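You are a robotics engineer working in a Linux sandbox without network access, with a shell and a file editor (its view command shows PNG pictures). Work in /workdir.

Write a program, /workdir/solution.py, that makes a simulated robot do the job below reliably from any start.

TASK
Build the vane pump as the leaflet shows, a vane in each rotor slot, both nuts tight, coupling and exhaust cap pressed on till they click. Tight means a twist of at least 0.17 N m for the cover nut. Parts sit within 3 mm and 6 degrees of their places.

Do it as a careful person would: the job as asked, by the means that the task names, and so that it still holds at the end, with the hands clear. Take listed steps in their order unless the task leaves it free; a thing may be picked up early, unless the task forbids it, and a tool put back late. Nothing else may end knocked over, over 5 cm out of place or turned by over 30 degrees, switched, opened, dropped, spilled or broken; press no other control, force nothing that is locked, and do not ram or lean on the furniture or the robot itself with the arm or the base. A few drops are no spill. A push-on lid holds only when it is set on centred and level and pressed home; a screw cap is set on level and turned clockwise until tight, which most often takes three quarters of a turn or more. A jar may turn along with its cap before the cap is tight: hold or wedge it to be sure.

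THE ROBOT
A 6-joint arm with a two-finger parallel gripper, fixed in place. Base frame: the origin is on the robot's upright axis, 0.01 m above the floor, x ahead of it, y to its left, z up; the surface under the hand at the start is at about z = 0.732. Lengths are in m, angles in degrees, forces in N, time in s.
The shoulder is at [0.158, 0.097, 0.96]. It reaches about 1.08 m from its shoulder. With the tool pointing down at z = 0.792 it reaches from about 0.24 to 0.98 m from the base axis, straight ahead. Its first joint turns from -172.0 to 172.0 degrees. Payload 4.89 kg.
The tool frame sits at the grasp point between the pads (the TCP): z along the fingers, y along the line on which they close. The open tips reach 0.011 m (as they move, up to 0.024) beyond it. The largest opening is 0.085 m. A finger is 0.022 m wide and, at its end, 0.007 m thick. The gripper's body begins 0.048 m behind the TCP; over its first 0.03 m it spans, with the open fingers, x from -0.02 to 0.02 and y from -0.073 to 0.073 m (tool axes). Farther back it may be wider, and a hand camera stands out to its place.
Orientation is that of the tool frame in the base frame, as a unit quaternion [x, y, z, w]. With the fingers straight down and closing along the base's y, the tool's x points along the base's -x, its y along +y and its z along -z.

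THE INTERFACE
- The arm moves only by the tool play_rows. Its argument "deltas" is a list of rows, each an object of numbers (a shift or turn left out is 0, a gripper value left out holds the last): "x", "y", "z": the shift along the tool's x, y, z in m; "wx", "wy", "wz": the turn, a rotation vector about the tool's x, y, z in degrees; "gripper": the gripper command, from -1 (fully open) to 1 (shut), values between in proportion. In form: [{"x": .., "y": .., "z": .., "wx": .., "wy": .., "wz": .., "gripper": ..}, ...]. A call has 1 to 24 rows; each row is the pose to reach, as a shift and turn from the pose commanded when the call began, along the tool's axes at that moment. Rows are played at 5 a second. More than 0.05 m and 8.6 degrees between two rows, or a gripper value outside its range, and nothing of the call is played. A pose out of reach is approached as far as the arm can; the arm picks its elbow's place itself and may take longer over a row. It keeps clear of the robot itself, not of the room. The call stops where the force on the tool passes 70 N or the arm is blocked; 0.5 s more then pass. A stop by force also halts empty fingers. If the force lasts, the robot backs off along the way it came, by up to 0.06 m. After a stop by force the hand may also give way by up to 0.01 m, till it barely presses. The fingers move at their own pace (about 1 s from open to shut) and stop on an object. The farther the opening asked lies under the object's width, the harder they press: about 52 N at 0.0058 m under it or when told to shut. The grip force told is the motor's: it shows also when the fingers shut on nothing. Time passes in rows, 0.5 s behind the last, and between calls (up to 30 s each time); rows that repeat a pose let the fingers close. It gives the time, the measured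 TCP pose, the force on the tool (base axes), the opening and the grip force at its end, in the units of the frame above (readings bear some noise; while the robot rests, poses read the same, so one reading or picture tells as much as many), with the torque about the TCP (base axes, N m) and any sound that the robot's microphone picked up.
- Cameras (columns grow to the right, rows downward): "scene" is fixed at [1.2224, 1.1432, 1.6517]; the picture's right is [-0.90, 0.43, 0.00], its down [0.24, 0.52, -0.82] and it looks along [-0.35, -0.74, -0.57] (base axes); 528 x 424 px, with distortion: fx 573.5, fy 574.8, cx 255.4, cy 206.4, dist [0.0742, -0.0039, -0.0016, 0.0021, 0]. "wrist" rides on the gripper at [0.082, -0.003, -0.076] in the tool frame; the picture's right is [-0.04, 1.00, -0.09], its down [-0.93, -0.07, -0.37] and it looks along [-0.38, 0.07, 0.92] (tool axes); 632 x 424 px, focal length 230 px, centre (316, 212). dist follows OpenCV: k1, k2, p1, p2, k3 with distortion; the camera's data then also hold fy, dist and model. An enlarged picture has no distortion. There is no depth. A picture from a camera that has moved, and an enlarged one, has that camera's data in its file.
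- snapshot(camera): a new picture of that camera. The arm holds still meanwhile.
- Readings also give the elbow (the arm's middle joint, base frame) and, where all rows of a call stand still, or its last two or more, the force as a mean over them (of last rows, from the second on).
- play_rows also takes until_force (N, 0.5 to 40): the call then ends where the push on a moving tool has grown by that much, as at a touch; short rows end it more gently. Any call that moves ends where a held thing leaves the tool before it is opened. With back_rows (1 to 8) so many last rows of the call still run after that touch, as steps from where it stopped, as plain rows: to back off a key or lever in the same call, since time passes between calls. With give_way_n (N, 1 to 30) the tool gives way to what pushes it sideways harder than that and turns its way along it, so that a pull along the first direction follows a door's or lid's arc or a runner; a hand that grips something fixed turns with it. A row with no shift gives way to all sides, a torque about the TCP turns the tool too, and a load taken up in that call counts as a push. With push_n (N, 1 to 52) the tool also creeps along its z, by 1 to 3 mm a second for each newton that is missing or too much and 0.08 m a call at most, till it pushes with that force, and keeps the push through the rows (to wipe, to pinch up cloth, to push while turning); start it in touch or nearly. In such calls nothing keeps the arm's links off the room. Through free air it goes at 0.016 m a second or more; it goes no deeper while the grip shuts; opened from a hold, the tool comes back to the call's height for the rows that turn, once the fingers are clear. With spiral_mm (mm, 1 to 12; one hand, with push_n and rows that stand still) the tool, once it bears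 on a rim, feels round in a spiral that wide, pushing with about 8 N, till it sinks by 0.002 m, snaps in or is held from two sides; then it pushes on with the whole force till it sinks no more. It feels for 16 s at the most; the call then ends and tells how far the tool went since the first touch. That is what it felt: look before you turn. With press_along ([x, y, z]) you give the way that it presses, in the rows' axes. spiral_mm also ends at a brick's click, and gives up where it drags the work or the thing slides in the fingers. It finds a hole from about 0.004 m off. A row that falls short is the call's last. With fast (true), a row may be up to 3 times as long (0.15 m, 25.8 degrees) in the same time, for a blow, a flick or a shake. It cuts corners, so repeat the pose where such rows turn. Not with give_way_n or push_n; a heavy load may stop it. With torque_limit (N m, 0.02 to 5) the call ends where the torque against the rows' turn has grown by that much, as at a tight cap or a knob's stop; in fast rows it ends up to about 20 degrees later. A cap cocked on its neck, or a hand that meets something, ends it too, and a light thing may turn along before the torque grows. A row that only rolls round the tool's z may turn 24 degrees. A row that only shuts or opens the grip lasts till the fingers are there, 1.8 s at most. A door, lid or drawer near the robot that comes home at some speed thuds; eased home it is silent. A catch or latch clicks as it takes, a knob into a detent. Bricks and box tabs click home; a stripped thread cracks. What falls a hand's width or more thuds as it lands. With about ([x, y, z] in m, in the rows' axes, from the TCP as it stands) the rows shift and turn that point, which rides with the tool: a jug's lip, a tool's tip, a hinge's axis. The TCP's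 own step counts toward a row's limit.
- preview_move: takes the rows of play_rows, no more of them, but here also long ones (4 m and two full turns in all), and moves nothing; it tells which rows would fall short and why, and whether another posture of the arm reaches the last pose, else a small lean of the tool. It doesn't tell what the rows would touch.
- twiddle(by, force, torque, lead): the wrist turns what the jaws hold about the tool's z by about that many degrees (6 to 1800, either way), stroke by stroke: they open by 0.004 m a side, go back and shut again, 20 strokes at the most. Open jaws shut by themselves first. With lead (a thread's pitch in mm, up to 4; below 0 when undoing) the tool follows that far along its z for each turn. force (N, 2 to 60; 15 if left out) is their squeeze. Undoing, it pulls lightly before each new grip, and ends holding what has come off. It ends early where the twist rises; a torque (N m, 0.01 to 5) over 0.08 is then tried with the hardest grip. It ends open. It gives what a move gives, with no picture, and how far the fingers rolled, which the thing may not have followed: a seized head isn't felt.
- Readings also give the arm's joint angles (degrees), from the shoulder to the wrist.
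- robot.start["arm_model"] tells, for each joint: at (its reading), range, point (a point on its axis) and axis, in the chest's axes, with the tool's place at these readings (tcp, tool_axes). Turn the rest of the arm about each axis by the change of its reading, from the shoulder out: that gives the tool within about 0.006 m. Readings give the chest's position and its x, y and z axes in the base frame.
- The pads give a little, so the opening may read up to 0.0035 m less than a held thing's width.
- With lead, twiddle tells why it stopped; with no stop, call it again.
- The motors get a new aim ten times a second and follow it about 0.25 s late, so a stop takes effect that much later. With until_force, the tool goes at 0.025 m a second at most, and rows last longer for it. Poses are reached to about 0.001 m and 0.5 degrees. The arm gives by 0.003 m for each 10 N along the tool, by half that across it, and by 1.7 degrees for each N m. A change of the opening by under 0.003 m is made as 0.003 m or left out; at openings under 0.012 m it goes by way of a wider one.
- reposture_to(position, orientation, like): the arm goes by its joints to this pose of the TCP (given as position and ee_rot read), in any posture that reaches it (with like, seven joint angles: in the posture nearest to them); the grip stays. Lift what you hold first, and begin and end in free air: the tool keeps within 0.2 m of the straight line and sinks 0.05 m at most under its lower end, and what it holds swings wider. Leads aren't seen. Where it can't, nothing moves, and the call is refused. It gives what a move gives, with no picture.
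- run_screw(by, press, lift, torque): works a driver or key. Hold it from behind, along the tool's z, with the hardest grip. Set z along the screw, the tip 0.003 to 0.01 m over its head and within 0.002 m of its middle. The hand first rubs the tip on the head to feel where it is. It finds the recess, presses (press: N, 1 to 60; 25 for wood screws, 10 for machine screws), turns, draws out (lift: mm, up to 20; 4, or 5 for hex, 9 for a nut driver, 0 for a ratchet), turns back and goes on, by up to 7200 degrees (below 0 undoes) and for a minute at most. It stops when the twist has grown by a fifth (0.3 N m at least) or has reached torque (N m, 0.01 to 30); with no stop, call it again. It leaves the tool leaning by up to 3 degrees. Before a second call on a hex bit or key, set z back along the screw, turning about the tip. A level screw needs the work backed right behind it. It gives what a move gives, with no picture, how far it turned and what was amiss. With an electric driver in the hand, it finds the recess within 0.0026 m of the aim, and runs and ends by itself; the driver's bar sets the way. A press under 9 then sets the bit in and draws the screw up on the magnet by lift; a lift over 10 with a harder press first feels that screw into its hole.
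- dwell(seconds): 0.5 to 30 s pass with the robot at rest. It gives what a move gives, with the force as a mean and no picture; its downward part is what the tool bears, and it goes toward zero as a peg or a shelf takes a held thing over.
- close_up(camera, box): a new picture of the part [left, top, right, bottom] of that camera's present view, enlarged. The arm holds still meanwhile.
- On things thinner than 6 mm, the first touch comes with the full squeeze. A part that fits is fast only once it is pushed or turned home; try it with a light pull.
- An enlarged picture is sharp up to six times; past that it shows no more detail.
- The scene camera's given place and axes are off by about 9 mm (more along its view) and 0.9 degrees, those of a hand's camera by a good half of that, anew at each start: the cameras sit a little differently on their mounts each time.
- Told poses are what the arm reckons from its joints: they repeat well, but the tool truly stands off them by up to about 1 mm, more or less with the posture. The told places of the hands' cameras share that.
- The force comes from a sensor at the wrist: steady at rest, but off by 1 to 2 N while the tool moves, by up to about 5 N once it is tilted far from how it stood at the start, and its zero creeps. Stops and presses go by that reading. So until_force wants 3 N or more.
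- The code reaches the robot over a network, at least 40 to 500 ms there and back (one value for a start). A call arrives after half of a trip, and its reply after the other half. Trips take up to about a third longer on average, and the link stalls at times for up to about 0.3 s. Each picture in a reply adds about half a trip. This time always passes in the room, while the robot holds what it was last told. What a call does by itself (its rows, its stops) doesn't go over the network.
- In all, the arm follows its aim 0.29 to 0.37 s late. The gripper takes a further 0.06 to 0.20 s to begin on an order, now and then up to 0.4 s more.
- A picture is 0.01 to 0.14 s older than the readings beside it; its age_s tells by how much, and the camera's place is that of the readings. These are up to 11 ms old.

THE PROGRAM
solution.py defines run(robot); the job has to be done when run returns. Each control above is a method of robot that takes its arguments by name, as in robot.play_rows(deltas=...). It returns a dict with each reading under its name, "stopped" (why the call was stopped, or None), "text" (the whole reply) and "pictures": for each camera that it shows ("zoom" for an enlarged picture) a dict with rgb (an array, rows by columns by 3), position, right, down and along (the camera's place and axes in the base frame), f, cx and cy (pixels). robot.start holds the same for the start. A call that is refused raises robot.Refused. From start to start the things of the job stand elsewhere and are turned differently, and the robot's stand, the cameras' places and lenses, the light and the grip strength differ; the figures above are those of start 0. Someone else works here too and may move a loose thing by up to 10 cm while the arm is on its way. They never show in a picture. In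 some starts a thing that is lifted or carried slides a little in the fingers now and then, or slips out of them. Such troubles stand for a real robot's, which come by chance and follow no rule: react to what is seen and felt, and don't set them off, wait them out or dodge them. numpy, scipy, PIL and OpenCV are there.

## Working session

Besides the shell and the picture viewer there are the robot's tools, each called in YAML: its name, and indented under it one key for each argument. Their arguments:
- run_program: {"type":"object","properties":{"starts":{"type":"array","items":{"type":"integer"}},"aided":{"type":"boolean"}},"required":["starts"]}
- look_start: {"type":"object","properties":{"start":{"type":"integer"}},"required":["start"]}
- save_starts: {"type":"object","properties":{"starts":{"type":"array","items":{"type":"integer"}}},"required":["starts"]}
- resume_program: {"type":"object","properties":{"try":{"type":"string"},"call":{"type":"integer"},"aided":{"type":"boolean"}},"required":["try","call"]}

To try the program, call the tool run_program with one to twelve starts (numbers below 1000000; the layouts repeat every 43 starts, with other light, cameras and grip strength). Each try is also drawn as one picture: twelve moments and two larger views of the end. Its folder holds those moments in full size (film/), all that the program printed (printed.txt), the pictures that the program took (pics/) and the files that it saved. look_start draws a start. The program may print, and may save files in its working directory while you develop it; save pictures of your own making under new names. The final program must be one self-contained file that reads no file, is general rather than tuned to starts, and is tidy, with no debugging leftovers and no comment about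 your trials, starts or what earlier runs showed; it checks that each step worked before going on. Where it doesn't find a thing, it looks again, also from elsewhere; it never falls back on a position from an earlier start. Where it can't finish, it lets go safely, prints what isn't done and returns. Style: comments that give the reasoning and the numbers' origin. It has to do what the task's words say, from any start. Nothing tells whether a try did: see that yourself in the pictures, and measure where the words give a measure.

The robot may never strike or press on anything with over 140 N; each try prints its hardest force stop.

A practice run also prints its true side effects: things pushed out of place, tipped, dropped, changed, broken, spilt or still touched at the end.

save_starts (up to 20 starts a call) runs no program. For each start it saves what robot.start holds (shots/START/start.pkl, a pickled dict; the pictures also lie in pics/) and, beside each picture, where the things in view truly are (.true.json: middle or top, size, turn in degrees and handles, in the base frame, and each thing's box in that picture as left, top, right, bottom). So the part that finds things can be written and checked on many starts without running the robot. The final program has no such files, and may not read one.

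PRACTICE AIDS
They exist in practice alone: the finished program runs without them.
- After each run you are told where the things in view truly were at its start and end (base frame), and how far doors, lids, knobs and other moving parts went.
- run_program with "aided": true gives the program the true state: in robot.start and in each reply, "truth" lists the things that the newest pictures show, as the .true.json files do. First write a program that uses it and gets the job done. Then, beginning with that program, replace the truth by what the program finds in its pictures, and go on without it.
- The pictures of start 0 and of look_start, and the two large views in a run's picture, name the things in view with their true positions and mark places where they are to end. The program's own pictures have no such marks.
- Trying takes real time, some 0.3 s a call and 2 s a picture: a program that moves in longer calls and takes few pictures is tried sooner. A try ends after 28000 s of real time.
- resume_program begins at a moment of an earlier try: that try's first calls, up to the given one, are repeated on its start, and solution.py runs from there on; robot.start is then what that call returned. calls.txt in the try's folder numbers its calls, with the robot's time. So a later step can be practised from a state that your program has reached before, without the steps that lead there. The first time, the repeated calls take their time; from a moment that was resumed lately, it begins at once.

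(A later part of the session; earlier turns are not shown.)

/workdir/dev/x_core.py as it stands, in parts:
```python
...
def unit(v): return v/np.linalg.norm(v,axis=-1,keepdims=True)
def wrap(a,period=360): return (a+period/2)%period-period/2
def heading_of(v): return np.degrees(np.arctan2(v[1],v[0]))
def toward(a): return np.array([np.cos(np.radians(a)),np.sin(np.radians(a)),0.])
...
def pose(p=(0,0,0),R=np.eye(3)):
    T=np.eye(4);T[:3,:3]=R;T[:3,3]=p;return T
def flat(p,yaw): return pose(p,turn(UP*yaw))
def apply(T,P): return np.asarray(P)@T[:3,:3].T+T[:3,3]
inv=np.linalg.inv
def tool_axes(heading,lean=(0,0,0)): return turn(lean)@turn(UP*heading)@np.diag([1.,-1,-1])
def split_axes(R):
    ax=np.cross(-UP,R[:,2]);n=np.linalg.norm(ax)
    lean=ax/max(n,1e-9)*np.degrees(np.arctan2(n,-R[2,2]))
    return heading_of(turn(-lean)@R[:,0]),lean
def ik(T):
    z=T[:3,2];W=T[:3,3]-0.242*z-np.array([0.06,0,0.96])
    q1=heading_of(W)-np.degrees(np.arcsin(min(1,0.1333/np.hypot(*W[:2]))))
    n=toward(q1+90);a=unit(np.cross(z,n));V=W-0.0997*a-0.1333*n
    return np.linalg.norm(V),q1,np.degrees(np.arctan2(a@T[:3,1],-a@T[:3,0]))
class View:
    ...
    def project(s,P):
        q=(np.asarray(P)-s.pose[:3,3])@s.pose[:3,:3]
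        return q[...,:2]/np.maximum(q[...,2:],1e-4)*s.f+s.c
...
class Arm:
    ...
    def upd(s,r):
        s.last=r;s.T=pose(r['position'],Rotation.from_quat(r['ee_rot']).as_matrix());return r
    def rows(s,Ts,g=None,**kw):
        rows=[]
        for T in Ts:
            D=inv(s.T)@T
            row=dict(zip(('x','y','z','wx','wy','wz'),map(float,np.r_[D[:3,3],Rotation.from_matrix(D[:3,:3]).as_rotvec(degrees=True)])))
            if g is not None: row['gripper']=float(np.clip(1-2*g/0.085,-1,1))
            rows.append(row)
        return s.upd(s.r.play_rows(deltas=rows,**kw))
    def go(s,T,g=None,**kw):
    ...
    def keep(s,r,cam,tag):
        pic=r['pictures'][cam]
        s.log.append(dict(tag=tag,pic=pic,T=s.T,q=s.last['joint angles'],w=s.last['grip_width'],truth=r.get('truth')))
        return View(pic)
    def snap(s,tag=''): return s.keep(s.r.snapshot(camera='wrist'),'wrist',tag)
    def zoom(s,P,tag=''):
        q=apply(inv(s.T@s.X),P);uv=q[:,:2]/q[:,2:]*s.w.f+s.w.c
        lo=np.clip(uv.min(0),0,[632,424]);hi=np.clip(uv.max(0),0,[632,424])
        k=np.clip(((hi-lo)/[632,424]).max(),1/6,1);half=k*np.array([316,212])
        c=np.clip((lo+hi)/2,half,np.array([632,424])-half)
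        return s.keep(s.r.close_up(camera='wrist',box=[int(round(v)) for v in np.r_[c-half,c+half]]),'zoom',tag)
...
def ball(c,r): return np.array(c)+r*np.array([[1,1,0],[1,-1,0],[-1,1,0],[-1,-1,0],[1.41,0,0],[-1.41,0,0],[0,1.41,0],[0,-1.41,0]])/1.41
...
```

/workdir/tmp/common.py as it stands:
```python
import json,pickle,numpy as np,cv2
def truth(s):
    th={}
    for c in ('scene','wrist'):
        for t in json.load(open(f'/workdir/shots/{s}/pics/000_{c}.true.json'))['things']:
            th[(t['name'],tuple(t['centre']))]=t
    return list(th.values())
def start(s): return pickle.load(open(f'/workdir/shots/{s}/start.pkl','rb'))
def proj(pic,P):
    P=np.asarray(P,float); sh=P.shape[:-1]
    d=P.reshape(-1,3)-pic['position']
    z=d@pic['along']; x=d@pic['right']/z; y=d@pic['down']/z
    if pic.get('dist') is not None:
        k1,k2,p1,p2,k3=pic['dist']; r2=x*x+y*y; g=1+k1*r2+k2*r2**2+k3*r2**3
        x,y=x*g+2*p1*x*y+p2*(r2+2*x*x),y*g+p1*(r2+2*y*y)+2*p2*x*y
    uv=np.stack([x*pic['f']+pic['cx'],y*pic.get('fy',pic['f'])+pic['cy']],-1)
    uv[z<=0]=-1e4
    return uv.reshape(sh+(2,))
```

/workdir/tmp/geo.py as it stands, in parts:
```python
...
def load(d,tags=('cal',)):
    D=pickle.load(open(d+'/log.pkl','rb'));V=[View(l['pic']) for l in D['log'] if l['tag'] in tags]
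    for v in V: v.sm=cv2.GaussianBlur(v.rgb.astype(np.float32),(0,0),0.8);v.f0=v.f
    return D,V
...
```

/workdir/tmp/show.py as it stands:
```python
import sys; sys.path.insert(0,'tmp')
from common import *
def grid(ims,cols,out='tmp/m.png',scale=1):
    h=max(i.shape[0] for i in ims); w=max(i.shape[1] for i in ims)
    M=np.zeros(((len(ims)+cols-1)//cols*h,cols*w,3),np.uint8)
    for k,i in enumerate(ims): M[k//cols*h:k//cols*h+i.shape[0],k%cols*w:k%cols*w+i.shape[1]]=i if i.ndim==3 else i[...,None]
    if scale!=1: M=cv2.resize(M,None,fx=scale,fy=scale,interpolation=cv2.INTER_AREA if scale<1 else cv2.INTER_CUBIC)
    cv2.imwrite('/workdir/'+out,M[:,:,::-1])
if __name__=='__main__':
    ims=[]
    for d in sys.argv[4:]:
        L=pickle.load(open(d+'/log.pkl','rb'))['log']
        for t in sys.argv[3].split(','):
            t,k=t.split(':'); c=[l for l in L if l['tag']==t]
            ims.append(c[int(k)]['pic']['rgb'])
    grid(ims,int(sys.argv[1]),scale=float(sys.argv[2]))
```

run_program:
  starts: [1,9,11,14,18,20,23,28,30,34,12,29]
  aided: true

```text
start 1: the program ran to its end; ended at 62 s after 61 calls; force stops 0; side effects: none; picture: runs/006_start1/film.png
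truly, at the start (base frame, m): slotted rotor middle [0.627, 0.064, 0.757], turned 91.0 degrees; iron stator middle [0.712, -0.209, 0.757], turned 101.0 degrees; pump cover middle [0.661, 0.376, 0.752], turned 99.0 degrees; pump vane middle [0.816, 0.29, 0.765], turned 83.0 degrees; pump vane middle [0.807, 0.273, 0.765], turned 75.0 degrees; pump vane middle [0.791, 0.251, 0.765], turned 63.0 degrees; pump vane middle [0.802, 0.212, 0.765], turned 52.0 degrees; inlet strainer middle [0.599, -0.111, 0.755], turned -175.0 degrees; cover nut middle [0.761, -0.096, 0.753], turned 174.0 degrees; cover nut middle [0.834, -0.075, 0.753], turned -33.0 degrees; drive coupling middle [0.879, 0.149, 0.755], turned 94.0 degrees; exhaust cap middle [0.676, 0.066, 0.754], turned -153.0 degrees
truly, at the end (base frame, m): slotted rotor middle [0.627, 0.064, 0.757], turned 91.0 degrees; iron stator middle [0.712, -0.209, 0.757], turned 101.0 degrees; pump cover middle [0.661, 0.376, 0.752], turned 99.0 degrees; pump vane middle [0.816, 0.29, 0.765], turned 83.0 degrees; pump vane middle [0.807, 0.273, 0.765], turned 75.0 degrees; pump vane middle [0.791, 0.251, 0.765], turned 63.0 degrees; pump vane middle [0.802, 0.212, 0.765], turned 52.0 degrees; inlet strainer middle [0.599, -0.111, 0.755], turned -175.0 degrees; cover nut middle [0.761, -0.096, 0.753], turned 174.0 degrees; cover nut middle [0.834, -0.075, 0.753], turned -33.0 degrees; drive coupling middle [0.879, 0.149, 0.755], turned 94.0 degrees; exhaust cap middle [0.676, 0.066, 0.754], turned -153.0 degrees; leaflet middle [1.031, 0.279, 0.882], turned -91.0 degrees; vane holder middle [0.803, 0.256, 0.752], turned -105.0 degrees
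0.47
0.62

start 9: the program ran to its end; ended at 61 s after 61 calls; force stops 0; side effects: none; picture: runs/006_start9/film.png
truly, at the start (base frame, m): slotted rotor middle [0.849, 0.287, 0.749], turned 111.0 degrees; iron stator middle [0.693, 0.258, 0.749], turned 66.0 degrees; pump cover middle [0.926, 0.507, 0.743], turned -128.0 degrees; pump vane middle [0.754, 0.063, 0.757], turned -130.0 degrees; pump vane middle [0.728, 0.05, 0.757], turned 51.0 degrees; pump vane middle [0.709, 0.035, 0.757], turned 45.0 degrees; pump vane middle [0.667, -0.012, 0.757], turned 43.0 degrees; inlet strainer middle [0.563, 0.192, 0.746], turned 18.0 degrees; cover nut middle [0.604, 0.126, 0.745], turned 99.0 degrees; cover nut middle [0.564, -0.031, 0.745], turned -38.0 degrees; drive coupling middle [0.568, 0.098, 0.747], turned -17.0 degrees; exhaust cap middle [0.809, 0.011, 0.745], turned 113.0 degrees
truly, at the end (base frame, m): slotted rotor middle [0.849, 0.287, 0.749], turned 111.0 degrees; iron stator middle [0.693, 0.258, 0.749], turned 66.0 degrees; pump cover middle [0.926, 0.507, 0.743], turned -128.0 degrees; pump vane middle [0.754, 0.063, 0.757], turned -130.0 degrees; pump vane middle [0.728, 0.05, 0.757], turned 51.0 degrees; pump vane middle [0.709, 0.035, 0.757], turned 45.0 degrees; pump vane middle [0.667, -0.012, 0.757], turned 43.0 degrees; inlet strainer middle [0.563, 0.192, 0.746], turned 18.0 degrees; cover nut middle [0.604, 0.126, 0.745], turned 99.0 degrees; cover nut middle [0.564, -0.031, 0.745], turned -38.0 degrees; drive coupling middle [0.568, 0.098, 0.747], turned -17.0 degrees; exhaust cap middle [0.809, 0.011, 0.745], turned 113.0 degrees; leaflet middle [0.846, -0.17, 0.866], turned 50.0 degrees; vane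 holder middle [0.717, 0.036, 0.743], turned -129.0 degrees
0.37
0.62

start 11: the program ran to its end; ended at 64 s after 61 calls; force stops 0; side effects: none; picture: runs/006_start11/film.png
truly, at the start (base frame, m): slotted rotor middle [0.566, -0.341, 0.764], turned -24.0 degrees; iron stator middle [0.688, -0.24, 0.764], turned 134.0 degrees; pump cover middle [0.713, 0.261, 0.758], turned -146.0 degrees; pump vane middle [0.874, 0.207, 0.771], turned 58.0 degrees; pump vane middle [0.851, 0.183, 0.771], turned -121.0 degrees; pump vane middle [0.824, 0.162, 0.771], turned -149.0 degrees; pump vane middle [0.795, 0.124, 0.771], turned 52.0 degrees; inlet strainer middle [0.715, 0.092, 0.761], turned 97.0 degrees; cover nut middle [0.567, -0.114, 0.76], turned -38.0 degrees; cover nut middle [0.603, -0.018, 0.76], turned 71.0 degrees; drive coupling middle [0.647, -0.433, 0.762], turned 93.0 degrees; exhaust cap middle [0.584, -0.222, 0.76], turned 26.0 degrees
truly, at the end (base frame, m): slotted rotor middle [0.566, -0.341, 0.764], turned -24.0 degrees; iron stator middle [0.688, -0.24, 0.764], turned 134.0 degrees; pump cover middle [0.713, 0.261, 0.758], turned -146.0 degrees; pump vane middle [0.874, 0.207, 0.771], turned 58.0 degrees; pump vane middle [0.851, 0.183, 0.771], turned -121.0 degrees; pump vane middle [0.824, 0.162, 0.771], turned -149.0 degrees; pump vane middle [0.795, 0.124, 0.771], turned 52.0 degrees; inlet strainer middle [0.715, 0.092, 0.761], turned 97.0 degrees; cover nut middle [0.567, -0.114, 0.76], turned -38.0 degrees; cover nut middle [0.603, -0.018, 0.76], turned 71.0 degrees; drive coupling middle [0.647, -0.433, 0.762], turned 93.0 degrees; exhaust cap middle [0.584, -0.222, 0.76], turned 26.0 degrees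; leaflet middle [1.012, 0.211, 0.89], turned -96.0 degrees; vane holder middle [0.827, 0.165, 0.758], turned -128.0 degrees
0.55
0.69

start 14: the program ran to its end; ended at 64 s after 61 calls; force stops 0; side effects: none; picture: runs/006_start14/film.png
truly, at the start (base frame, m): slotted rotor middle [0.553, -0.125, 0.745], turned 135.0 degrees; iron stator middle [0.896, 0.093, 0.745], turned -109.0 degrees; pump cover middle [1.083, 0.238, 0.74], turned 113.0 degrees; pump vane middle [0.733, -0.196, 0.753], turned 19.0 degrees; pump vane middle [0.712, -0.206, 0.753], turned 23.0 degrees; pump vane middle [0.689, -0.208, 0.753], turned 35.0 degrees; pump vane middle [0.637, -0.232, 0.753], turned 35.0 degrees; inlet strainer middle [0.549, -0.252, 0.743], turned 131.0 degrees; cover nut middle [0.63, -0.288, 0.742], turned -36.0 degrees; cover nut middle [0.617, -0.18, 0.742], turned -151.0 degrees; drive coupling middle [0.735, -0.12, 0.743], turned -153.0 degrees; exhaust cap middle [0.963, 0.179, 0.742], turned -28.0 degrees; vane holder middle [0.697, -0.214, 0.74], turned -153.0 degrees; leaflet middle [0.792, -0.377, 0.874], turned 39.0 degrees
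truly, at the end (base frame, m): iron stator middle [0.896, 0.093, 0.745], turned -109.0 degrees; pump cover middle [1.083, 0.238, 0.74], turned 113.0 degrees; pump vane middle [0.733, -0.196, 0.753], turned 19.0 degrees; pump vane middle [0.712, -0.206, 0.753], turned 23.0 degrees; pump vane middle [0.689, -0.208, 0.753], turned 35.0 degrees; pump vane middle [0.637, -0.232, 0.753], turned 35.0 degrees; inlet strainer middle [0.549, -0.252, 0.743], turned 131.0 degrees; cover nut middle [0.63, -0.288, 0.742], turned -36.0 degrees; cover nut middle [0.617, -0.18, 0.742], turned -151.0 degrees; drive coupling middle [0.735, -0.12, 0.743], turned -153.0 degrees; exhaust cap middle [0.963, 0.179, 0.742], turned -28.0 degrees; leaflet middle [0.792, -0.377, 0.874], turned 39.0 degrees; vane holder middle [0.697, -0.214, 0.74], turned -153.0 degrees
0.21
0.31

start 18: the program ran to its end; ended at 69 s after 61 calls; force stops 0; side effects: none; picture: runs/006_start18/film.png
truly, at the start (base frame, m): slotted rotor middle [0.678, -0.202, 0.759], turned -82.0 degrees; iron stator middle [0.616, -0.128, 0.759], turned -166.0 degrees; pump cover middle [1.004, 0.261, 0.754], turned -56.0 degrees; pump vane middle [0.925, 0.168, 0.767], turned 159.0 degrees; pump vane middle [0.952, 0.155, 0.767], turned 158.0 degrees; pump vane middle [0.985, 0.127, 0.767], turned 154.0 degrees; pump vane middle [1.019, 0.119, 0.767], turned -28.0 degrees; inlet strainer middle [0.775, -0.126, 0.757], turned -46.0 degrees; cover nut middle [0.844, 0.251, 0.755], turned -119.0 degrees; cover nut middle [0.647, -0.248, 0.755], turned 158.0 degrees; drive coupling middle [0.642, -0.033, 0.757], turned 22.0 degrees; exhaust cap middle [0.803, 0.126, 0.756], turned 22.0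 degrees
truly, at the end (base frame, m): slotted rotor middle [0.678, -0.202, 0.759], turned -82.0 degrees; iron stator middle [0.616, -0.128, 0.759], turned -166.0 degrees; pump cover middle [1.004, 0.261, 0.754], turned -56.0 degrees; pump vane middle [0.925, 0.168, 0.767], turned 159.0 degrees; pump vane middle [0.952, 0.155, 0.767], turned 158.0 degrees; pump vane middle [0.985, 0.127, 0.767], turned 154.0 degrees; pump vane middle [1.019, 0.119, 0.767], turned -28.0 degrees; inlet strainer middle [0.775, -0.126, 0.757], turned -46.0 degrees; cover nut middle [0.844, 0.251, 0.755], turned -119.0 degrees; cover nut middle [0.647, -0.248, 0.755], turned 158.0 degrees; drive coupling middle [0.642, -0.033, 0.757], turned 22.0 degrees; exhaust cap middle [0.803, 0.126, 0.756], turned 22.0 degrees; vane holder middle [0.96, 0.154, 0.754], turned -33.0 degrees; leaflet middle [1.24, 0.062, 0.879], turned -147.0 degrees
0.36
0.56

start 20: the program ran to its end; ended at 53 s after 61 calls; force stops 0; side effects: none; picture: runs/006_start20/film.png
truly, at the start (base frame, m): slotted rotor middle [0.214, 0.667, 0.747], turned 142.0 degrees; iron stator middle [0.353, 0.366, 0.747], turned 108.0 degrees; pump cover middle [0.361, 0.948, 0.741], turned -177.0 degrees; pump vane middle [0.359, 0.822, 0.755], turned 179.0 degrees; pump vane middle [0.395, 0.825, 0.755], turned 164.0 degrees; pump vane middle [0.418, 0.815, 0.755], turned 174.0 degrees; pump vane middle [0.435, 0.808, 0.755], turned -178.0 degrees; inlet strainer middle [0.477, 0.234, 0.744], turned 46.0 degrees; cover nut middle [0.214, 0.596, 0.743], turned -148.0 degrees; cover nut middle [0.445, 0.451, 0.743], turned 131.0 degrees; drive coupling middle [0.289, 0.716, 0.745], turned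 114.0 degrees; exhaust cap middle [0.314, 0.191, 0.743], turned -70.0 degrees; leaflet middle [0.656, 0.343, 0.856], turned 92.0 degrees
truly, at the end (base frame, m): slotted rotor middle [0.214, 0.667, 0.747], turned 142.0 degrees; iron stator middle [0.353, 0.366, 0.747], turned 108.0 degrees; pump cover middle [0.361, 0.948, 0.741], turned -177.0 degrees; pump vane middle [0.359, 0.822, 0.755], turned 179.0 degrees; pump vane middle [0.395, 0.825, 0.755], turned 164.0 degrees; pump vane middle [0.418, 0.815, 0.755], turned 174.0 degrees; pump vane middle [0.435, 0.808, 0.755], turned -178.0 degrees; inlet strainer middle [0.477, 0.234, 0.744], turned 46.0 degrees; cover nut middle [0.214, 0.596, 0.743], turned -148.0 degrees; cover nut middle [0.445, 0.451, 0.743], turned 131.0 degrees; drive coupling middle [0.289, 0.716, 0.745], turned 114.0 degrees; exhaust cap middle [0.314, 0.191, 0.743], turned -70.0 degrees; vane holder middle [0.4, 0.817, 0.741], turned -6.0 degrees; leaflet middle [0.647, 0.871, 0.856], turned -80.0 degrees
0.33
0.53

start 23: the program ran to its end; ended at 64 s after 61 calls; force stops 0; side effects: none; picture: runs/006_start23/film.png
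truly, at the start (base frame, m): slotted rotor middle [0.789, -0.084, 0.765], turned -122.0 degrees; iron stator middle [1.049, 0.19, 0.766], turned 149.0 degrees; pump cover middle [0.992, 0.389, 0.76], turned -146.0 degrees; pump vane middle [0.787, 0.086, 0.773], turned 67.0 degrees; pump vane middle [0.765, 0.054, 0.773], turned 62.0 degrees; pump vane middle [0.747, 0.015, 0.773], turned 52.0 degrees; pump vane middle [0.74, -0.007, 0.773], turned 69.0 degrees; inlet strainer middle [1.024, 0.281, 0.763], turned 157.0 degrees; cover nut middle [0.611, -0.074, 0.762], turned 26.0 degrees; cover nut middle [0.651, 0.068, 0.762], turned -114.0 degrees; drive coupling middle [0.708, -0.117, 0.764], turned 130.0 degrees; exhaust cap middle [0.849, 0.014, 0.762], turned -5.0 degrees
truly, at the end (base frame, m): slotted rotor middle [0.789, -0.084, 0.765], turned -122.0 degrees; iron stator middle [1.049, 0.19, 0.766], turned 149.0 degrees; pump cover middle [0.992, 0.389, 0.76], turned -146.0 degrees; pump vane middle [0.787, 0.086, 0.773], turned 67.0 degrees; pump vane middle [0.765, 0.054, 0.773], turned 62.0 degrees; pump vane middle [0.747, 0.015, 0.773], turned 52.0 degrees; pump vane middle [0.74, -0.007, 0.773], turned 69.0 degrees; inlet strainer middle [1.024, 0.281, 0.763], turned 157.0 degrees; cover nut middle [0.611, -0.074, 0.762], turned 26.0 degrees; cover nut middle [0.651, 0.068, 0.762], turned -114.0 degrees; drive coupling middle [0.708, -0.117, 0.764], turned 130.0 degrees; exhaust cap middle [0.849, 0.014, 0.762], turned -5.0 degrees; vane holder middle [0.76, 0.055, 0.76], turned -114.0 degrees; leaflet middle [0.943, -0.221, 0.875], turned 48.0 degrees
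0.48
0.65

start 28: the program ran to its end; ended at 74 s after 61 calls; force stops 0; side effects: none; picture: runs/006_start28/film.png
truly, at the start (base frame, m): slotted rotor middle [0.513, -0.401, 0.757], turned -20.0 degrees; iron stator middle [0.405, -0.613, 0.757], turned 3.0 degrees; pump cover middle [0.732, -0.268, 0.752], turned 123.0 degrees; pump vane middle [0.862, -0.113, 0.764], turned 84.0 degrees; pump vane middle [0.865, -0.149, 0.764], turned 86.0 degrees; pump vane middle [0.866, -0.206, 0.764], turned 71.0 degrees; pump vane middle [0.861, -0.242, 0.764], turned 85.0 degrees; inlet strainer middle [0.508, -0.289, 0.755], turned -159.0 degrees; cover nut middle [0.903, -0.273, 0.753], turned -165.0 degrees; cover nut middle [0.372, -0.448, 0.753], turned 101.0 degrees; drive coupling middle [0.571, -0.62, 0.755], turned -39.0 degrees; exhaust cap middle [0.302, -0.587, 0.754], turned 100.0 degrees
truly, at the end (base frame, m): slotted rotor middle [0.513, -0.401, 0.757], turned -20.0 degrees; iron stator middle [0.405, -0.613, 0.757], turned 3.0 degrees; pump cover middle [0.732, -0.268, 0.752], turned 123.0 degrees; pump vane middle [0.862, -0.113, 0.764], turned 84.0 degrees; pump vane middle [0.865, -0.149, 0.764], turned 86.0 degrees; pump vane middle [0.866, -0.206, 0.764], turned 71.0 degrees; pump vane middle [0.861, -0.242, 0.764], turned 85.0 degrees; inlet strainer middle [0.508, -0.289, 0.755], turned -159.0 degrees; cover nut middle [0.903, -0.273, 0.753], turned -165.0 degrees; cover nut middle [0.372, -0.448, 0.753], turned 101.0 degrees; drive coupling middle [0.571, -0.62, 0.755], turned -39.0 degrees; vane holder middle [0.855, -0.177, 0.752], turned -95.0 degrees; leaflet middle [0.932, -0.447, 0.884], turned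 -139.0 degrees
0.46
0.70

start 30: the program ran to its end; ended at 60 s after 61 calls; force stops 0; side effects: none; picture: runs/006_start30/film.png
truly, at the start (base frame, m): slotted rotor middle [0.824, 0.255, 0.761], turned 28.0 degrees; iron stator middle [1.049, 0.403, 0.761], turned -172.0 degrees; pump cover middle [0.917, 0.253, 0.756], turned 115.0 degrees; pump vane middle [0.784, -0.118, 0.769], turned 71.0 degrees; pump vane middle [0.754, -0.17, 0.769], turned 86.0 degrees; pump vane middle [0.765, -0.199, 0.769], turned 76.0 degrees; pump vane middle [0.754, -0.226, 0.769], turned 85.0 degrees; inlet strainer middle [0.733, -0.063, 0.759], turned -3.0 degrees; cover nut middle [0.818, 0.153, 0.757], turned 87.0 degrees; cover nut middle [1.031, 0.193, 0.757], turned 36.0 degrees; drive coupling middle [0.729, 0.151, 0.759], turned -97.0 degrees; exhaust cap middle [0.649, 0.012, 0.758], turned -151.0 degrees
truly, at the end (base frame, m): slotted rotor middle [0.824, 0.255, 0.761], turned 28.0 degrees; iron stator middle [1.049, 0.403, 0.761], turned -172.0 degrees; pump cover middle [0.917, 0.253, 0.756], turned 115.0 degrees; pump vane middle [0.784, -0.118, 0.769], turned 71.0 degrees; pump vane middle [0.754, -0.17, 0.769], turned 86.0 degrees; pump vane middle [0.765, -0.199, 0.769], turned 76.0 degrees; pump vane middle [0.754, -0.226, 0.769], turned 85.0 degrees; inlet strainer middle [0.733, -0.063, 0.759], turned -3.0 degrees; cover nut middle [0.818, 0.153, 0.757], turned 87.0 degrees; cover nut middle [1.031, 0.193, 0.757], turned 36.0 degrees; drive coupling middle [0.729, 0.151, 0.759], turned -97.0 degrees; exhaust cap middle [0.649, 0.012, 0.758], turned -151.0 degrees; leaflet middle [0.929, -0.278, 0.891], turned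 46.0 degrees; vane holder middle [0.767, -0.167, 0.756], turned -109.0 degrees
0.48
0.67

start 34: the program ran to its end; ended at 60 s after 61 calls; force stops 0; side effects: none; picture: runs/006_start34/film.png
truly, at the start (base frame, m): slotted rotor middle [0.656, 0.131, 0.763], turned 55.0 degrees; iron stator middle [0.627, -0.266, 0.763], turned -76.0 degrees; pump cover middle [0.563, 0.188, 0.758], turned -42.0 degrees; pump vane middle [0.829, 0.307, 0.771], turned 19.0 degrees; pump vane middle [0.809, 0.302, 0.771], turned -143.0 degrees; pump vane middle [0.777, 0.286, 0.771], turned 8.0 degrees; pump vane middle [0.752, 0.274, 0.771], turned -154.0 degrees; inlet strainer middle [0.538, -0.247, 0.761], turned -76.0 degrees; cover nut middle [0.574, -0.101, 0.759], turned -52.0 degrees; cover nut middle [0.534, -0.305, 0.759], turned 40.0 degrees; drive coupling middle [0.763, -0.216, 0.761], turned 169.0 degrees; exhaust cap middle [0.783, -0.113, 0.76], turned -165.0 degrees
truly, at the end (base frame, m): slotted rotor middle [0.656, 0.131, 0.763], turned 55.0 degrees; iron stator middle [0.627, -0.266, 0.763], turned -76.0 degrees; pump cover middle [0.563, 0.188, 0.758], turned -42.0 degrees; pump vane middle [0.829, 0.307, 0.771], turned 19.0 degrees; pump vane middle [0.809, 0.302, 0.771], turned -143.0 degrees; pump vane middle [0.777, 0.286, 0.771], turned 8.0 degrees; pump vane middle [0.752, 0.274, 0.771], turned -154.0 degrees; inlet strainer middle [0.538, -0.247, 0.761], turned -76.0 degrees; cover nut middle [0.574, -0.101, 0.759], turned -52.0 degrees; cover nut middle [0.534, -0.305, 0.759], turned 40.0 degrees; drive coupling middle [0.763, -0.216, 0.761], turned 169.0 degrees; exhaust cap middle [0.783, -0.113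, 0.76], turned -165.0 degrees; leaflet middle [0.969, 0.184, 0.874], turned -97.0 degrees; vane holder middle [0.781, 0.29, 0.758], turned -161.0 degrees
0.48
0.55

start 12: the program ran to its end; ended at 84 s after 61 calls; force stops 0; side effects: none; picture: runs/006_start12/film.png
truly, at the start (base frame, m): slotted rotor middle [0.717, 0.054, 0.746], turned -91.0 degrees; iron stator middle [0.912, 0.195, 0.746], turned -142.0 degrees; pump cover middle [1.07, 0.296, 0.741], turned -170.0 degrees; pump vane middle [0.717, -0.041, 0.753], turned -164.0 degrees; pump vane middle [0.685, -0.046, 0.753], turned 37.0 degrees; pump vane middle [0.659, -0.065, 0.753], turned 20.0 degrees; pump vane middle [0.635, -0.061, 0.753], turned 20.0 degrees; inlet strainer middle [0.696, -0.213, 0.744], turned 3.0 degrees; cover nut middle [0.687, -0.147, 0.742], turned -106.0 degrees; cover nut middle [0.975, 0.012, 0.742], turned 84.0 degrees; drive coupling middle [0.673, 0.073, 0.744], turned 153.0 degrees; exhaust cap middle [0.851, -0.1, 0.743], turned -119.0 degrees; vane holder middle [0.682, -0.043, 0.741], turned -160.0 degrees
truly, at the end (base frame, m): slotted rotor middle [0.717, 0.054, 0.746], turned -91.0 degrees; iron stator middle [0.912, 0.195, 0.746], turned -142.0 degrees; pump cover middle [1.07, 0.296, 0.741], turned -170.0 degrees; pump vane middle [0.717, -0.041, 0.753], turned -164.0 degrees; pump vane middle [0.685, -0.046, 0.753], turned 37.0 degrees; pump vane middle [0.659, -0.065, 0.753], turned 20.0 degrees; pump vane middle [0.635, -0.061, 0.753], turned 20.0 degrees; inlet strainer middle [0.696, -0.213, 0.744], turned 3.0 degrees; cover nut middle [0.687, -0.147, 0.742], turned -106.0 degrees; cover nut middle [0.975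, 0.012, 0.742], turned 84.0 degrees; drive coupling middle [0.673, 0.073, 0.744], turned 153.0 degrees; exhaust cap middle [0.851, -0.1, 0.743], turned -119.0 degrees; vane holder middle [0.682, -0.043, 0.741], turned -160.0 degrees; leaflet middle [0.857, -0.304, 0.871], turned 44.0 degrees
0.37
0.69

start 29: the program ran to its end; ended at 71 s after 61 calls; force stops 0; side effects: none; picture: runs/006_start29/film.png
truly, at the start (base frame, m): slotted rotor middle [0.731, -0.204, 0.752], turned -97.0 degrees; iron stator middle [0.586, -0.293, 0.752], turned -160.0 degrees; pump cover middle [0.729, 0.124, 0.747], turned 90.0 degrees; pump vane middle [0.924, 0.132, 0.759], turned 132.0 degrees; pump vane middle [0.914, 0.149, 0.759], turned -51.0 degrees; pump vane middle [0.908, 0.177, 0.759], turned -45.0 degrees; pump vane middle [0.868, 0.186, 0.759], turned -59.0 degrees; inlet strainer middle [0.675, 0.025, 0.75], turned 54.0 degrees; cover nut middle [0.551, -0.058, 0.748], turned 0.0 degrees; cover nut middle [0.56, 0.007, 0.748], turned 117.0 degrees; drive coupling middle [0.651, 0.093, 0.75], turned -79.0 degrees; exhaust cap middle [0.613, -0.054, 0.749], turned 145.0 degrees
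truly, at the end (base frame, m): slotted rotor middle [0.731, -0.204, 0.752], turned -97.0 degrees; iron stator middle [0.586, -0.293, 0.752], turned -160.0 degrees; pump cover middle [0.729, 0.124, 0.747], turned 90.0 degrees; pump vane middle [0.924, 0.132, 0.759], turned 132.0 degrees; pump vane middle [0.914, 0.149, 0.759], turned -51.0 degrees; pump vane middle [0.908, 0.177, 0.759], turned -45.0 degrees; pump vane middle [0.868, 0.186, 0.759], turned -59.0 degrees; inlet strainer middle [0.675, 0.025, 0.75], turned 54.0 degrees; cover nut middle [0.551, -0.058, 0.748], turned 0.0 degrees; cover nut middle [0.56, 0.007, 0.748], turned 117.0 degrees; drive coupling middle [0.651, 0.093, 0.75], turned -79.0 degrees; exhaust cap middle [0.613, -0.054, 0.749], turned 145.0 degrees; vane holder middle [0.903, 0.162, 0.747], turned 129.0 degrees; leaflet middle [1.122, -0.02, 0.869], turned -153.0 degrees
0.41
0.67
```

```bash
cd /workdir; df -h . | tail -1; cat > tmp/s3.py <<'E'
import sys,glob; sys.path[:0]=['tmp','dev']
from x_core import *
from show import grid
ims=[]
for d in sorted(glob.glob('runs/00[56]_*')):
    D=pickle.load(open(d+'/log.pkl','rb'));B=D['B'];yaw=heading_of(B[:3,0])
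    th={(t['name'],tuple(t['centre'])):t for l in D['log'] for t in l['truth']}
    P=np.array([apply(inv(B),t['centre']) for t in th.values() if t['name'].split()[-1] in 'rotor stator cover strainer nut coupling cap vane'.split() and abs(apply(inv(B),t['centre'])[1])<0.25])
    print(d[9:],'rho %.2f'%np.hypot(B[0,3]-.06,B[1,3]),'x %.2f %.2f y %.2f %.2f'%(P[:,0].min(),P[:,0].max(),P[:,1].min(),P[:,1].max()),[(*apply(inv(B),t['centre'])[:2].round(3).tolist(),round(wrap(t['yaw']-yaw,180)),*t['size'],round(float(apply(inv(B),t['centre'])[1]-t['size'][1]/2),3)) for t in th.values() if t['name']=='leaflet'])
    ims.append([l for l in D['log'] if l['tag']=='shaft'][1]['pic']['rgb'][:,216:416])
grid(ims,8,scale=0.8)
E
python3 tmp/s3.py
```

```text
/dev/vda        252G  2.2G   79G   3% /
start0 rho 0.71 x -0.29 0.31 y -0.18 0.14 [(0.235, 0.267, 0, 0.44, 0.202, 0.278, 0.166), (-0.27, 0.247, 0, 0.44, 0.202, 0.278, 0.146)]
start2 rho 0.68 x -0.25 0.28 y -0.16 0.04 [(0.235, 0.253, 0, 0.447, 0.205, 0.283, 0.15), (-0.291, 0.223, -4, 0.447, 0.205, 0.283, 0.12)]
start39 rho 0.81 x -0.23 0.38 y -0.14 0.12 [(-0.233, 0.252, 0, 0.445, 0.204, 0.281, 0.15), (0.247, 0.251, 0, 0.445, 0.204, 0.281, 0.149)]
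start1 rho 0.71 x -0.32 0.26 y -0.16 0.10 [(-0.249, 0.243, 4, 0.439, 0.201, 0.277, 0.142), (0.233, 0.261, 0, 0.439, 0.201, 0.277, 0.16)]
start11 rho 0.72 x -0.32 0.38 y -0.21 0.07 [(0.241, 0.258, 0, 0.443, 0.203, 0.28, 0.156), (-0.3, 0.203, 0, 0.443, 0.203, 0.28, 0.101)]
start12 rho 0.79 x -0.33 0.29 y -0.14 0.11 [(-0.226, 0.251, 0, 0.437, 0.2, 0.276, 0.151), (0.238, 0.261, 0, 0.437, 0.2, 0.276, 0.161)]
start14 rho 0.75 x -0.38 0.34 y -0.09 0.08 [(-0.271, 0.252, 1, 0.449, 0.206, 0.284, 0.149), (0.229, 0.254, 0, 0.449, 0.206, 0.284, 0.151)]
start18 rho 0.79 x -0.29 0.32 y -0.19 0.04 [(0.244, 0.253, 0, 0.422, 0.193, 0.267, 0.157), (-0.328, 0.22, -10, 0.422, 0.193, 0.267, 0.123)]
start20 rho 0.66 x -0.37 0.38 y -0.17 0.07 [(0.248, 0.257, -1, 0.389, 0.178, 0.246, 0.168), (-0.279, 0.275, 7, 0.389, 0.178, 0.246, 0.186)]
start23 rho 0.86 x -0.25 0.35 y -0.15 0.07 [(0.237, 0.263, 0, 0.388, 0.178, 0.245, 0.174), (-0.237, 0.261, 4, 0.388, 0.178, 0.245, 0.172)]
start28 rho 0.73 x -0.45 0.29 y -0.21 0.07 [(-0.266, 0.198, -2, 0.445, 0.204, 0.281, 0.096), (0.239, 0.256, 0, 0.445, 0.204, 0.281, 0.154)]
start29 rho 0.73 x -0.24 0.30 y -0.20 0.08 [(-0.284, 0.185, -12, 0.414, 0.19, 0.261, 0.09), (0.248, 0.252, 0, 0.414, 0.19, 0.261, 0.157)]
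start30 rho 0.86 x -0.33 0.33 y -0.19 0.09 [(0.243, 0.248, 0, 0.453, 0.208, 0.286, 0.144), (-0.324, 0.219, -2, 0.453, 0.208, 0.286, 0.115)]
start34 rho 0.62 x -0.31 0.33 y -0.13 0.12 [(-0.199, 0.271, -1, 0.392, 0.18, 0.247, 0.181), (0.242, 0.259, 0, 0.392, 0.18, 0.247, 0.169)]
start9 rho 0.75 x -0.34 0.30 y -0.19 0.12 [(-0.214, 0.192, -4, 0.417, 0.191, 0.263, 0.096), (0.227, 0.263, 0, 0.417, 0.191, 0.263, 0.167)]
```

View /workdir/tmp/m.png

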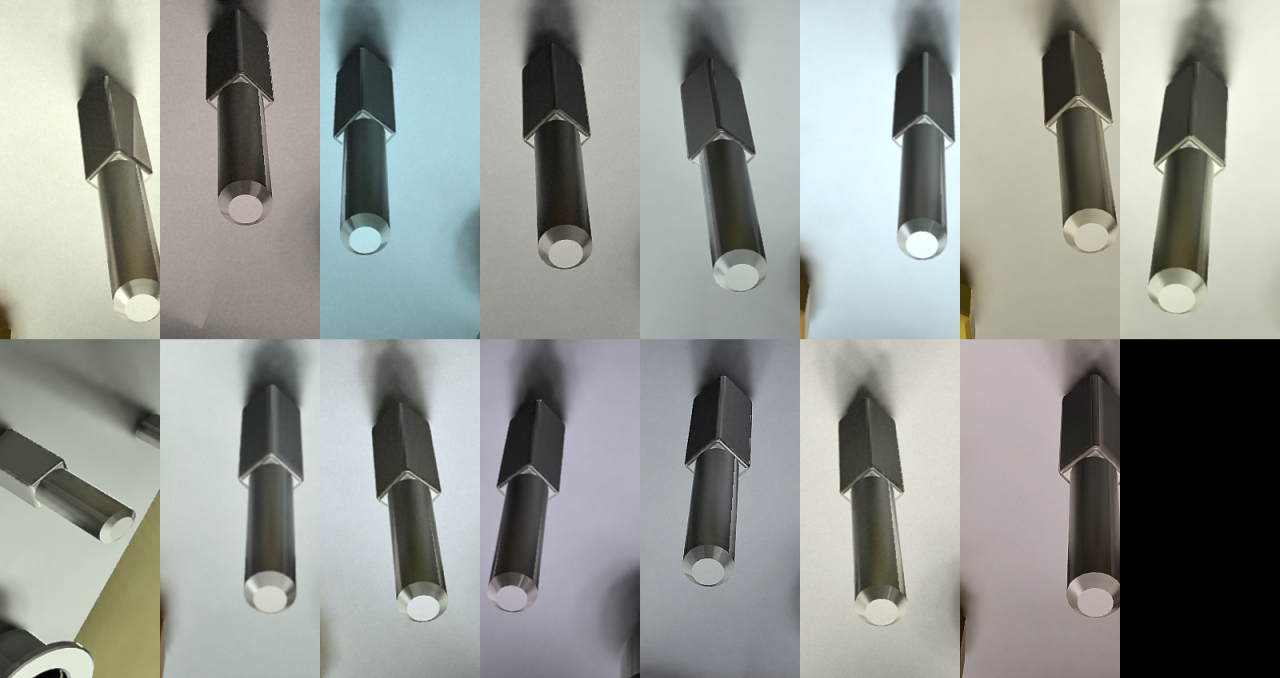

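```bash
cd /workdir; python3 - <<'E'
import sys,glob; sys.path[:0]=['tmp','dev']
from x_core import *
D=pickle.load(open('runs/006_start20/log.pkl','rb'));B=D['B']
print(B[:3,3],heading_of(B[:3,0]))
last=None
for l in D['log']:
    if l['q']!=last: print(l['tag'],apply(inv(B),l['T'][:3,3]).round(3),np.round(split_axes(l['T'][:3,:3])[0]),np.round(split_axes(l['T'][:3,:3])[1]),l['q'],np.round(ik(l['T']),2))
    last=l['q']
E
sed -n 25,50p runs/006_start20/calls.txt
```

```text
[0.38675961 0.57749518 0.733     ] -87.0
first [0.178 0.049 0.407] -138.0 [ 10. -11.   0.] [31.0, -1.6, 0.0, 97.0, 110.4, 87.1, -10.8] [  0.54  31.13 -10.71]
second [-0.065  0.046  0.357] -124.0 [-0.  0.  0.] [49.8, 34.6, 0.0, 52.1, 86.3, 89.8, -6.1] [ 0.73 49.8  -5.99]
survey [-0.206 -0.078  0.36 ] -177.0 [-0. -0.  0.] [63.7, 50.0, 0.0, 25.0, 75.0, 90.3, 60.6] [ 0.8  63.75 60.65]
leaf [-0.23  -0.07   0.413] -177.0 [  2. -30.   0.] [71.5, 48.3, 0.0, 27.9, 88.1, 117.4, 65.7] [ 0.79 71.51 65.65]
survey [-0.005 -0.035  0.36 ] -177.0 [ 0. -0.  0.] [51.5, 19.7, 0.0, 74.0, 94.1, 90.2, 48.6] [ 0.65 51.65 48.67]
leaf [-0.005 -0.036  0.414] -177.0 [  2. -30.   0.] [60.5, 13.4, 0.0, 83.4, 114.2, 114.6, 53.5] [ 0.61 60.58 53.7 ]
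survey [ 0.295 -0.036  0.36 ] -177.0 [ 0. -0.  0.] [23.6, -13.2, 0.0, 109.0, 95.9, 89.9, 20.7] [ 0.48 23.7  20.72]
leaf [ 0.295 -0.036  0.413] -177.0 [  1. -30.   0.] [32.3, -24.5, 0.0, 119.7, 121.9, 104.4, 25.9] [ 0.41 32.49 26.06]
cal [ 0.    -0.     0.164] -177.0 [-1. 20.  0.] [43.9, 34.9, 0.0, 78.8, 98.3, 76.9, 39.1] [ 0.63 44.03 39.22]
cal [ 0.031 -0.029  0.165] -177.0 [20.  1. -0.] [42.7, 19.7, 0.0, 111.4, 144.4, 74.7, 41.6] [ 0.46 42.78 41.76]
cal [-0.031 -0.031  0.165] -177.0 [-20.  -1.   0.] [56.9, 39.7, 0.0, 70.2, 93.5, 101.7, 55.3] [ 0.67 56.92 55.24]
cal [ 0.    -0.06   0.164] -177.0 [  1. -20.   0.] [59.4, 24.7, 0.0, 103.3, 139.4, 107.0, 54.9] [ 0.51 59.39 54.9 ]
shafttop [-0.005  0.065  0.14 ] -177.0 [ 0.  0. -0.] [45.3, 35.8, 0.0, 83.2, 119.0, 89.9, 42.2] [ 0.61 45.32 42.23]
vanes [-0.153  0.052  0.337] -177.0 [ 0.  0. -0.] [53.8, 50.3, 0.0, 28.0, 78.3, 90.0, 50.6] [ 0.79 53.8  50.7 ]
25 23.6 s snapshot
26 23.9 s close_up
27 24.1 s close_up
28 24.4 s close_up
29 24.7 s close_up
30 24.9 s close_up
31 27.0 s play_rows
32 27.2 s snapshot
33 28.2 s play_rows
34 28.4 s close_up
35 29.5 s play_rows
36 29.6 s close_up
37 30.7 s play_rows
38 30.9 s close_up
39 31.2 s close_up
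40 32.2 s play_rows
41 32.4 s close_up
42 32.7 s close_up
43 33.8 s play_rows
44 34.0 s close_up
45 34.3 s close_up
46 35.3 s play_rows
47 35.5 s close_up
48 38.8 s play_rows
49 39.0 s close_up
50 41.1 s play_rows
```

```bash
cd /workdir; cat dev/x_core.py - > solution.py <<'E'
def run(robot):
    print(robot.start.keys())
    r=robot.dwell(seconds=0.5); robot.start.update({k:v for k,v in r.items() if k!='pictures'})
    a=Arm(robot)
    B=flat([0.38675961,0.57749518,0.733],-87)
    R=tool_axes(-177)
    T=pose(apply(B,[0,-0.03,0.24]),R)
    r=a.go(T); print(r['text'])
    r=a.go(pose(apply(B,[0,-0.1,0.34]),R)); print(r['text'][:300])
    sc=View(robot.snapshot(camera='scene')['pictures']['scene'])
    c=apply(B,[-0.15,-0.15,0.22]); d=unit(sc.pose[:3,3]-c); h=heading_of(d); el=np.degrees(np.arcsin(d[2]))
    for dh,ws in ((0,(0.085,0.04,0.012,0)),(90,(0.085,0.0))):
        r=a.go(pose(c,tool_axes(h+dh,-el*toward(h+90)))); print(r['text'][:200])
        for w in ws:
            r=a.rows([a.T],w); print(w,r['grip_width'],r['grip_force'])
            uv=sc.project(apply(a.T,[0,0,-0.05]))
            a.keep(robot.close_up(camera='scene',box=[int(uv[0]-75),int(uv[1]-60),int(uv[0]+75),int(uv[1]+60)]),'zoom','grip')
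            a.snap('fing')
        uv=np.clip(sc.project(apply(a.T,[0,0,-0.15])),[150,120],[378,304])
        a.keep(robot.close_up(camera='scene',box=[int(uv[0]-150),int(uv[1]-120),int(uv[0]+150),int(uv[1]+120)]),'zoom','grip')
    for w in (0.07,0.06,0.05,0.03,0.02,0.015,0.01,0.007):
        r=a.rows([a.T],w); print(w,r['grip_width'],r['time']); a.zoom(apply(a.T,ball([0,0,0.015],0.04)),'fingz')
    pickle.dump(dict(log=a.log,B=B,X=a.X),open('log.pkl','wb'))
E
```

```text
(no output)
```

resume_program:
  try: "006_start20"
  call: 32

```text
start 20: the program crashed; ended at 33 s after 7 calls; force stops 0; side effects: none; picture: runs/007_start20/film.png
truly, at the start (base frame, m): slotted rotor middle [0.214, 0.667, 0.747], turned 142.0 degrees; iron stator middle [0.353, 0.366, 0.747], turned 108.0 degrees; pump cover middle [0.361, 0.948, 0.741], turned -177.0 degrees; pump vane middle [0.359, 0.822, 0.755], turned 179.0 degrees; pump vane middle [0.395, 0.825, 0.755], turned 164.0 degrees; pump vane middle [0.418, 0.815, 0.755], turned 174.0 degrees; pump vane middle [0.435, 0.808, 0.755], turned -178.0 degrees; inlet strainer middle [0.477, 0.234, 0.744], turned 46.0 degrees; cover nut middle [0.214, 0.596, 0.743], turned -148.0 degrees; cover nut middle [0.445, 0.451, 0.743], turned 131.0 degrees; drive coupling middle [0.289, 0.716, 0.745], turned 114.0 degrees; exhaust cap middle [0.314, 0.191, 0.743], turned -70.0 degrees; leaflet middle [0.656, 0.343, 0.856], turned 92.0 degrees
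truly, at the end (base frame, m): slotted rotor middle [0.214, 0.667, 0.747], turned 142.0 degrees; iron stator middle [0.353, 0.366, 0.747], turned 108.0 degrees; pump cover middle [0.361, 0.948, 0.741], turned -177.0 degrees; pump vane middle [0.359, 0.822, 0.755], turned 179.0 degrees; pump vane middle [0.395, 0.825, 0.755], turned 164.0 degrees; pump vane middle [0.418, 0.815, 0.755], turned 174.0 degrees; pump vane middle [0.435, 0.808, 0.755], turned -178.0 degrees; inlet strainer middle [0.477, 0.234, 0.744], turned 46.0 degrees; cover nut middle [0.214, 0.596, 0.743], turned -148.0 degrees; cover nut middle [0.445, 0.451, 0.743], turned 131.0 degrees; drive coupling middle [0.289, 0.716, 0.745], turned 114.0 degrees; exhaust cap middle [0.314, 0.191, 0.743], turned -70.0 degrees
dict_keys(['stopped', 'text', 'time', 'position', 'ee_rot', 'contact_force', 'moment', 'grip_width', 'grip_force', 'joint angles', 'elbow', 'chest position', 'chest axes', 'taken', 'pictures', 'arm_model'])
time: 29.4
position: [0.3661, 0.281, 1.1463]
ee_rot: [-0.025, 0.966, 0.004, 0.259]
contact_force: [0.9, 0.5, -1.2]
moment: [-0.05, -0.01, 0.0]
grip_width: 0.0853
grip_force: 0.1
joint angles: [32.3, -24.5, 0.0, 119.7, 121.9, 104.4, 25.9]
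elbow: [-0.0921, -0.088, 1.3469]
out of reach, approached as far as the arm can: row 1 (row 1: the arm would meet the robot's body; short by 0.038 m and 3.0 degrees)
joints allow a turn about the tool's z of: [150.0, -200.0]
chest position: [0.0001, -0.0, 0.96]
chest axes: [[1.0, 0.0, 0.0], [0.0, 1.0, 0.0], [0.0, 0.0, 1.0]]
time: 30.4
position: [0.3661, 0.281, 1.1463]
ee_rot: [-0.025, 0.966, 0.004, 0.259]
contact_force: [0.2, 0.4, -1.3]
moment: [-0.04, -0.08, 0.0]
grip_width: 0.0853
grip_force: 0.0
joint angles: [32.3, -24.5, 0.0, 119.7, 121.9, 104.4, 25.9]
elbow: [-0.0921, -0.088, 1.3469]
out of reach, approached as f
time: 31.7
position: [0.3661, 0.281, 1.1463]
ee_rot: [-0.025, 0.966, 0.004, 0.259]
contact_force: [0.6, 0.7, -1.7]
moment: [-0.08, -0.06, -0.03]
grip_width: 0.0853
grip_force: 0.0
joint angles: [32.3,
0.085 0.0853 0.0
Traceback (most recent call last):
  File "solution.py", line 135, in run
    a.keep(robot.close_up(camera='scene',box=[int(uv[0]-75),int(uv[1]-60),int(uv[0]+75),int(uv[1]+60)]),'zoom','grip')
           ~~~~~~~~~~~~~~^^^^^^^^^^^^^^^^^^^^^^^^^^^^^^^^^^^^^^^^^^^^^^^^^^^^^^^^^^^^^^^^^^^^^^^^^^^^^^
Refused: -44 is not a number from 0 to 424
```

```bash
cd /workdir; cat dev/x_core.py - > solution.py <<'E'
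def pv(a,T):
    D=inv(a.T)@T
    row=dict(zip(('x','y','z','wx','wy','wz'),map(float,np.r_[D[:3,3],Rotation.from_matrix(D[:3,:3]).as_rotvec(degrees=True)])))
    return a.r.preview_move(deltas=[row])['text'].replace('\n',' | ')[:150]
def run(robot):
    r=robot.dwell(seconds=0.5); robot.start.update({k:v for k,v in r.items() if k!='pictures'})
    a=Arm(robot)
    for d in np.r_[np.eye(3),-np.eye(3)]*0.03:
        print(d,pv(a,pose(a.T[:3,3]+d,a.T[:3,:3])))
    B=flat([0.38675961,0.57749518,0.733],-87)
    R=tool_axes(-177)
    try:
        r=a.upd(robot.reposture_to(position=list(apply(B,[0,-0.1,0.36])),orientation=list(Rotation.from_matrix(R).as_quat())));print(r['text'][:250])
    except robot.Refused as e: print('REF',e)
    for b in (40,):
      for rr in (0.3,0.35,0.4,0.45):
        for z in (0.76,0.85,0.95,1.05,1.15):
            T=pose(toward(b)*rr+[0.06,0,z],R);print(rr,z,np.round(ik(T),2),pv(a,T))
    sc=View(robot.snapshot(camera='scene')['pictures']['scene'])
    c=apply(B,[0.05,-0.05,0.2]); d=unit(sc.pose[:3,3]-c); h=heading_of(d); el=np.degrees(np.arcsin(d[2]))
    for dh,ws in ((0,(0.085,0.04,0.012,0)),(90,(0.085,0.0))):
        r=a.go(pose(c,tool_axes(h+dh,-el*toward(h+90)))); print(r['joint angles'],[k for k in r if 'reach' in k])
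        for w in ws:
            r=a.rows([a.T],w); print(w,r['grip_width'],r['grip_force'])
            uv=np.clip(sc.project(apply(a.T,[0,0,-0.05])),[75,60],[450,360])
            a.keep(robot.close_up(camera='scene',box=[int(uv[0]-75),int(uv[1]-60),int(uv[0]+75),int(uv[1]+60)]),'zoom','grip')
            a.snap('fing')
        uv=np.clip(sc.project(apply(a.T,[0,0,-0.15])),[150,120],[378,304])
        a.keep(robot.close_up(camera='scene',box=[int(uv[0]-150),int(uv[1]-120),int(uv[0]+150),int(uv[1]+120)]),'zoom','grip')
    for w in (0.07,0.06,0.05,0.03,0.02,0.015,0.01,0.007):
        r=a.rows([a.T],w); print(w,r['grip_width'],r['time']); a.zoom(apply(a.T,ball([0,0,0.015],0.04)),'fingz')
    pickle.dump(dict(log=a.log,B=B,X=a.X),open('log.pkl','wb'))
E
```

```text
(no output)
```

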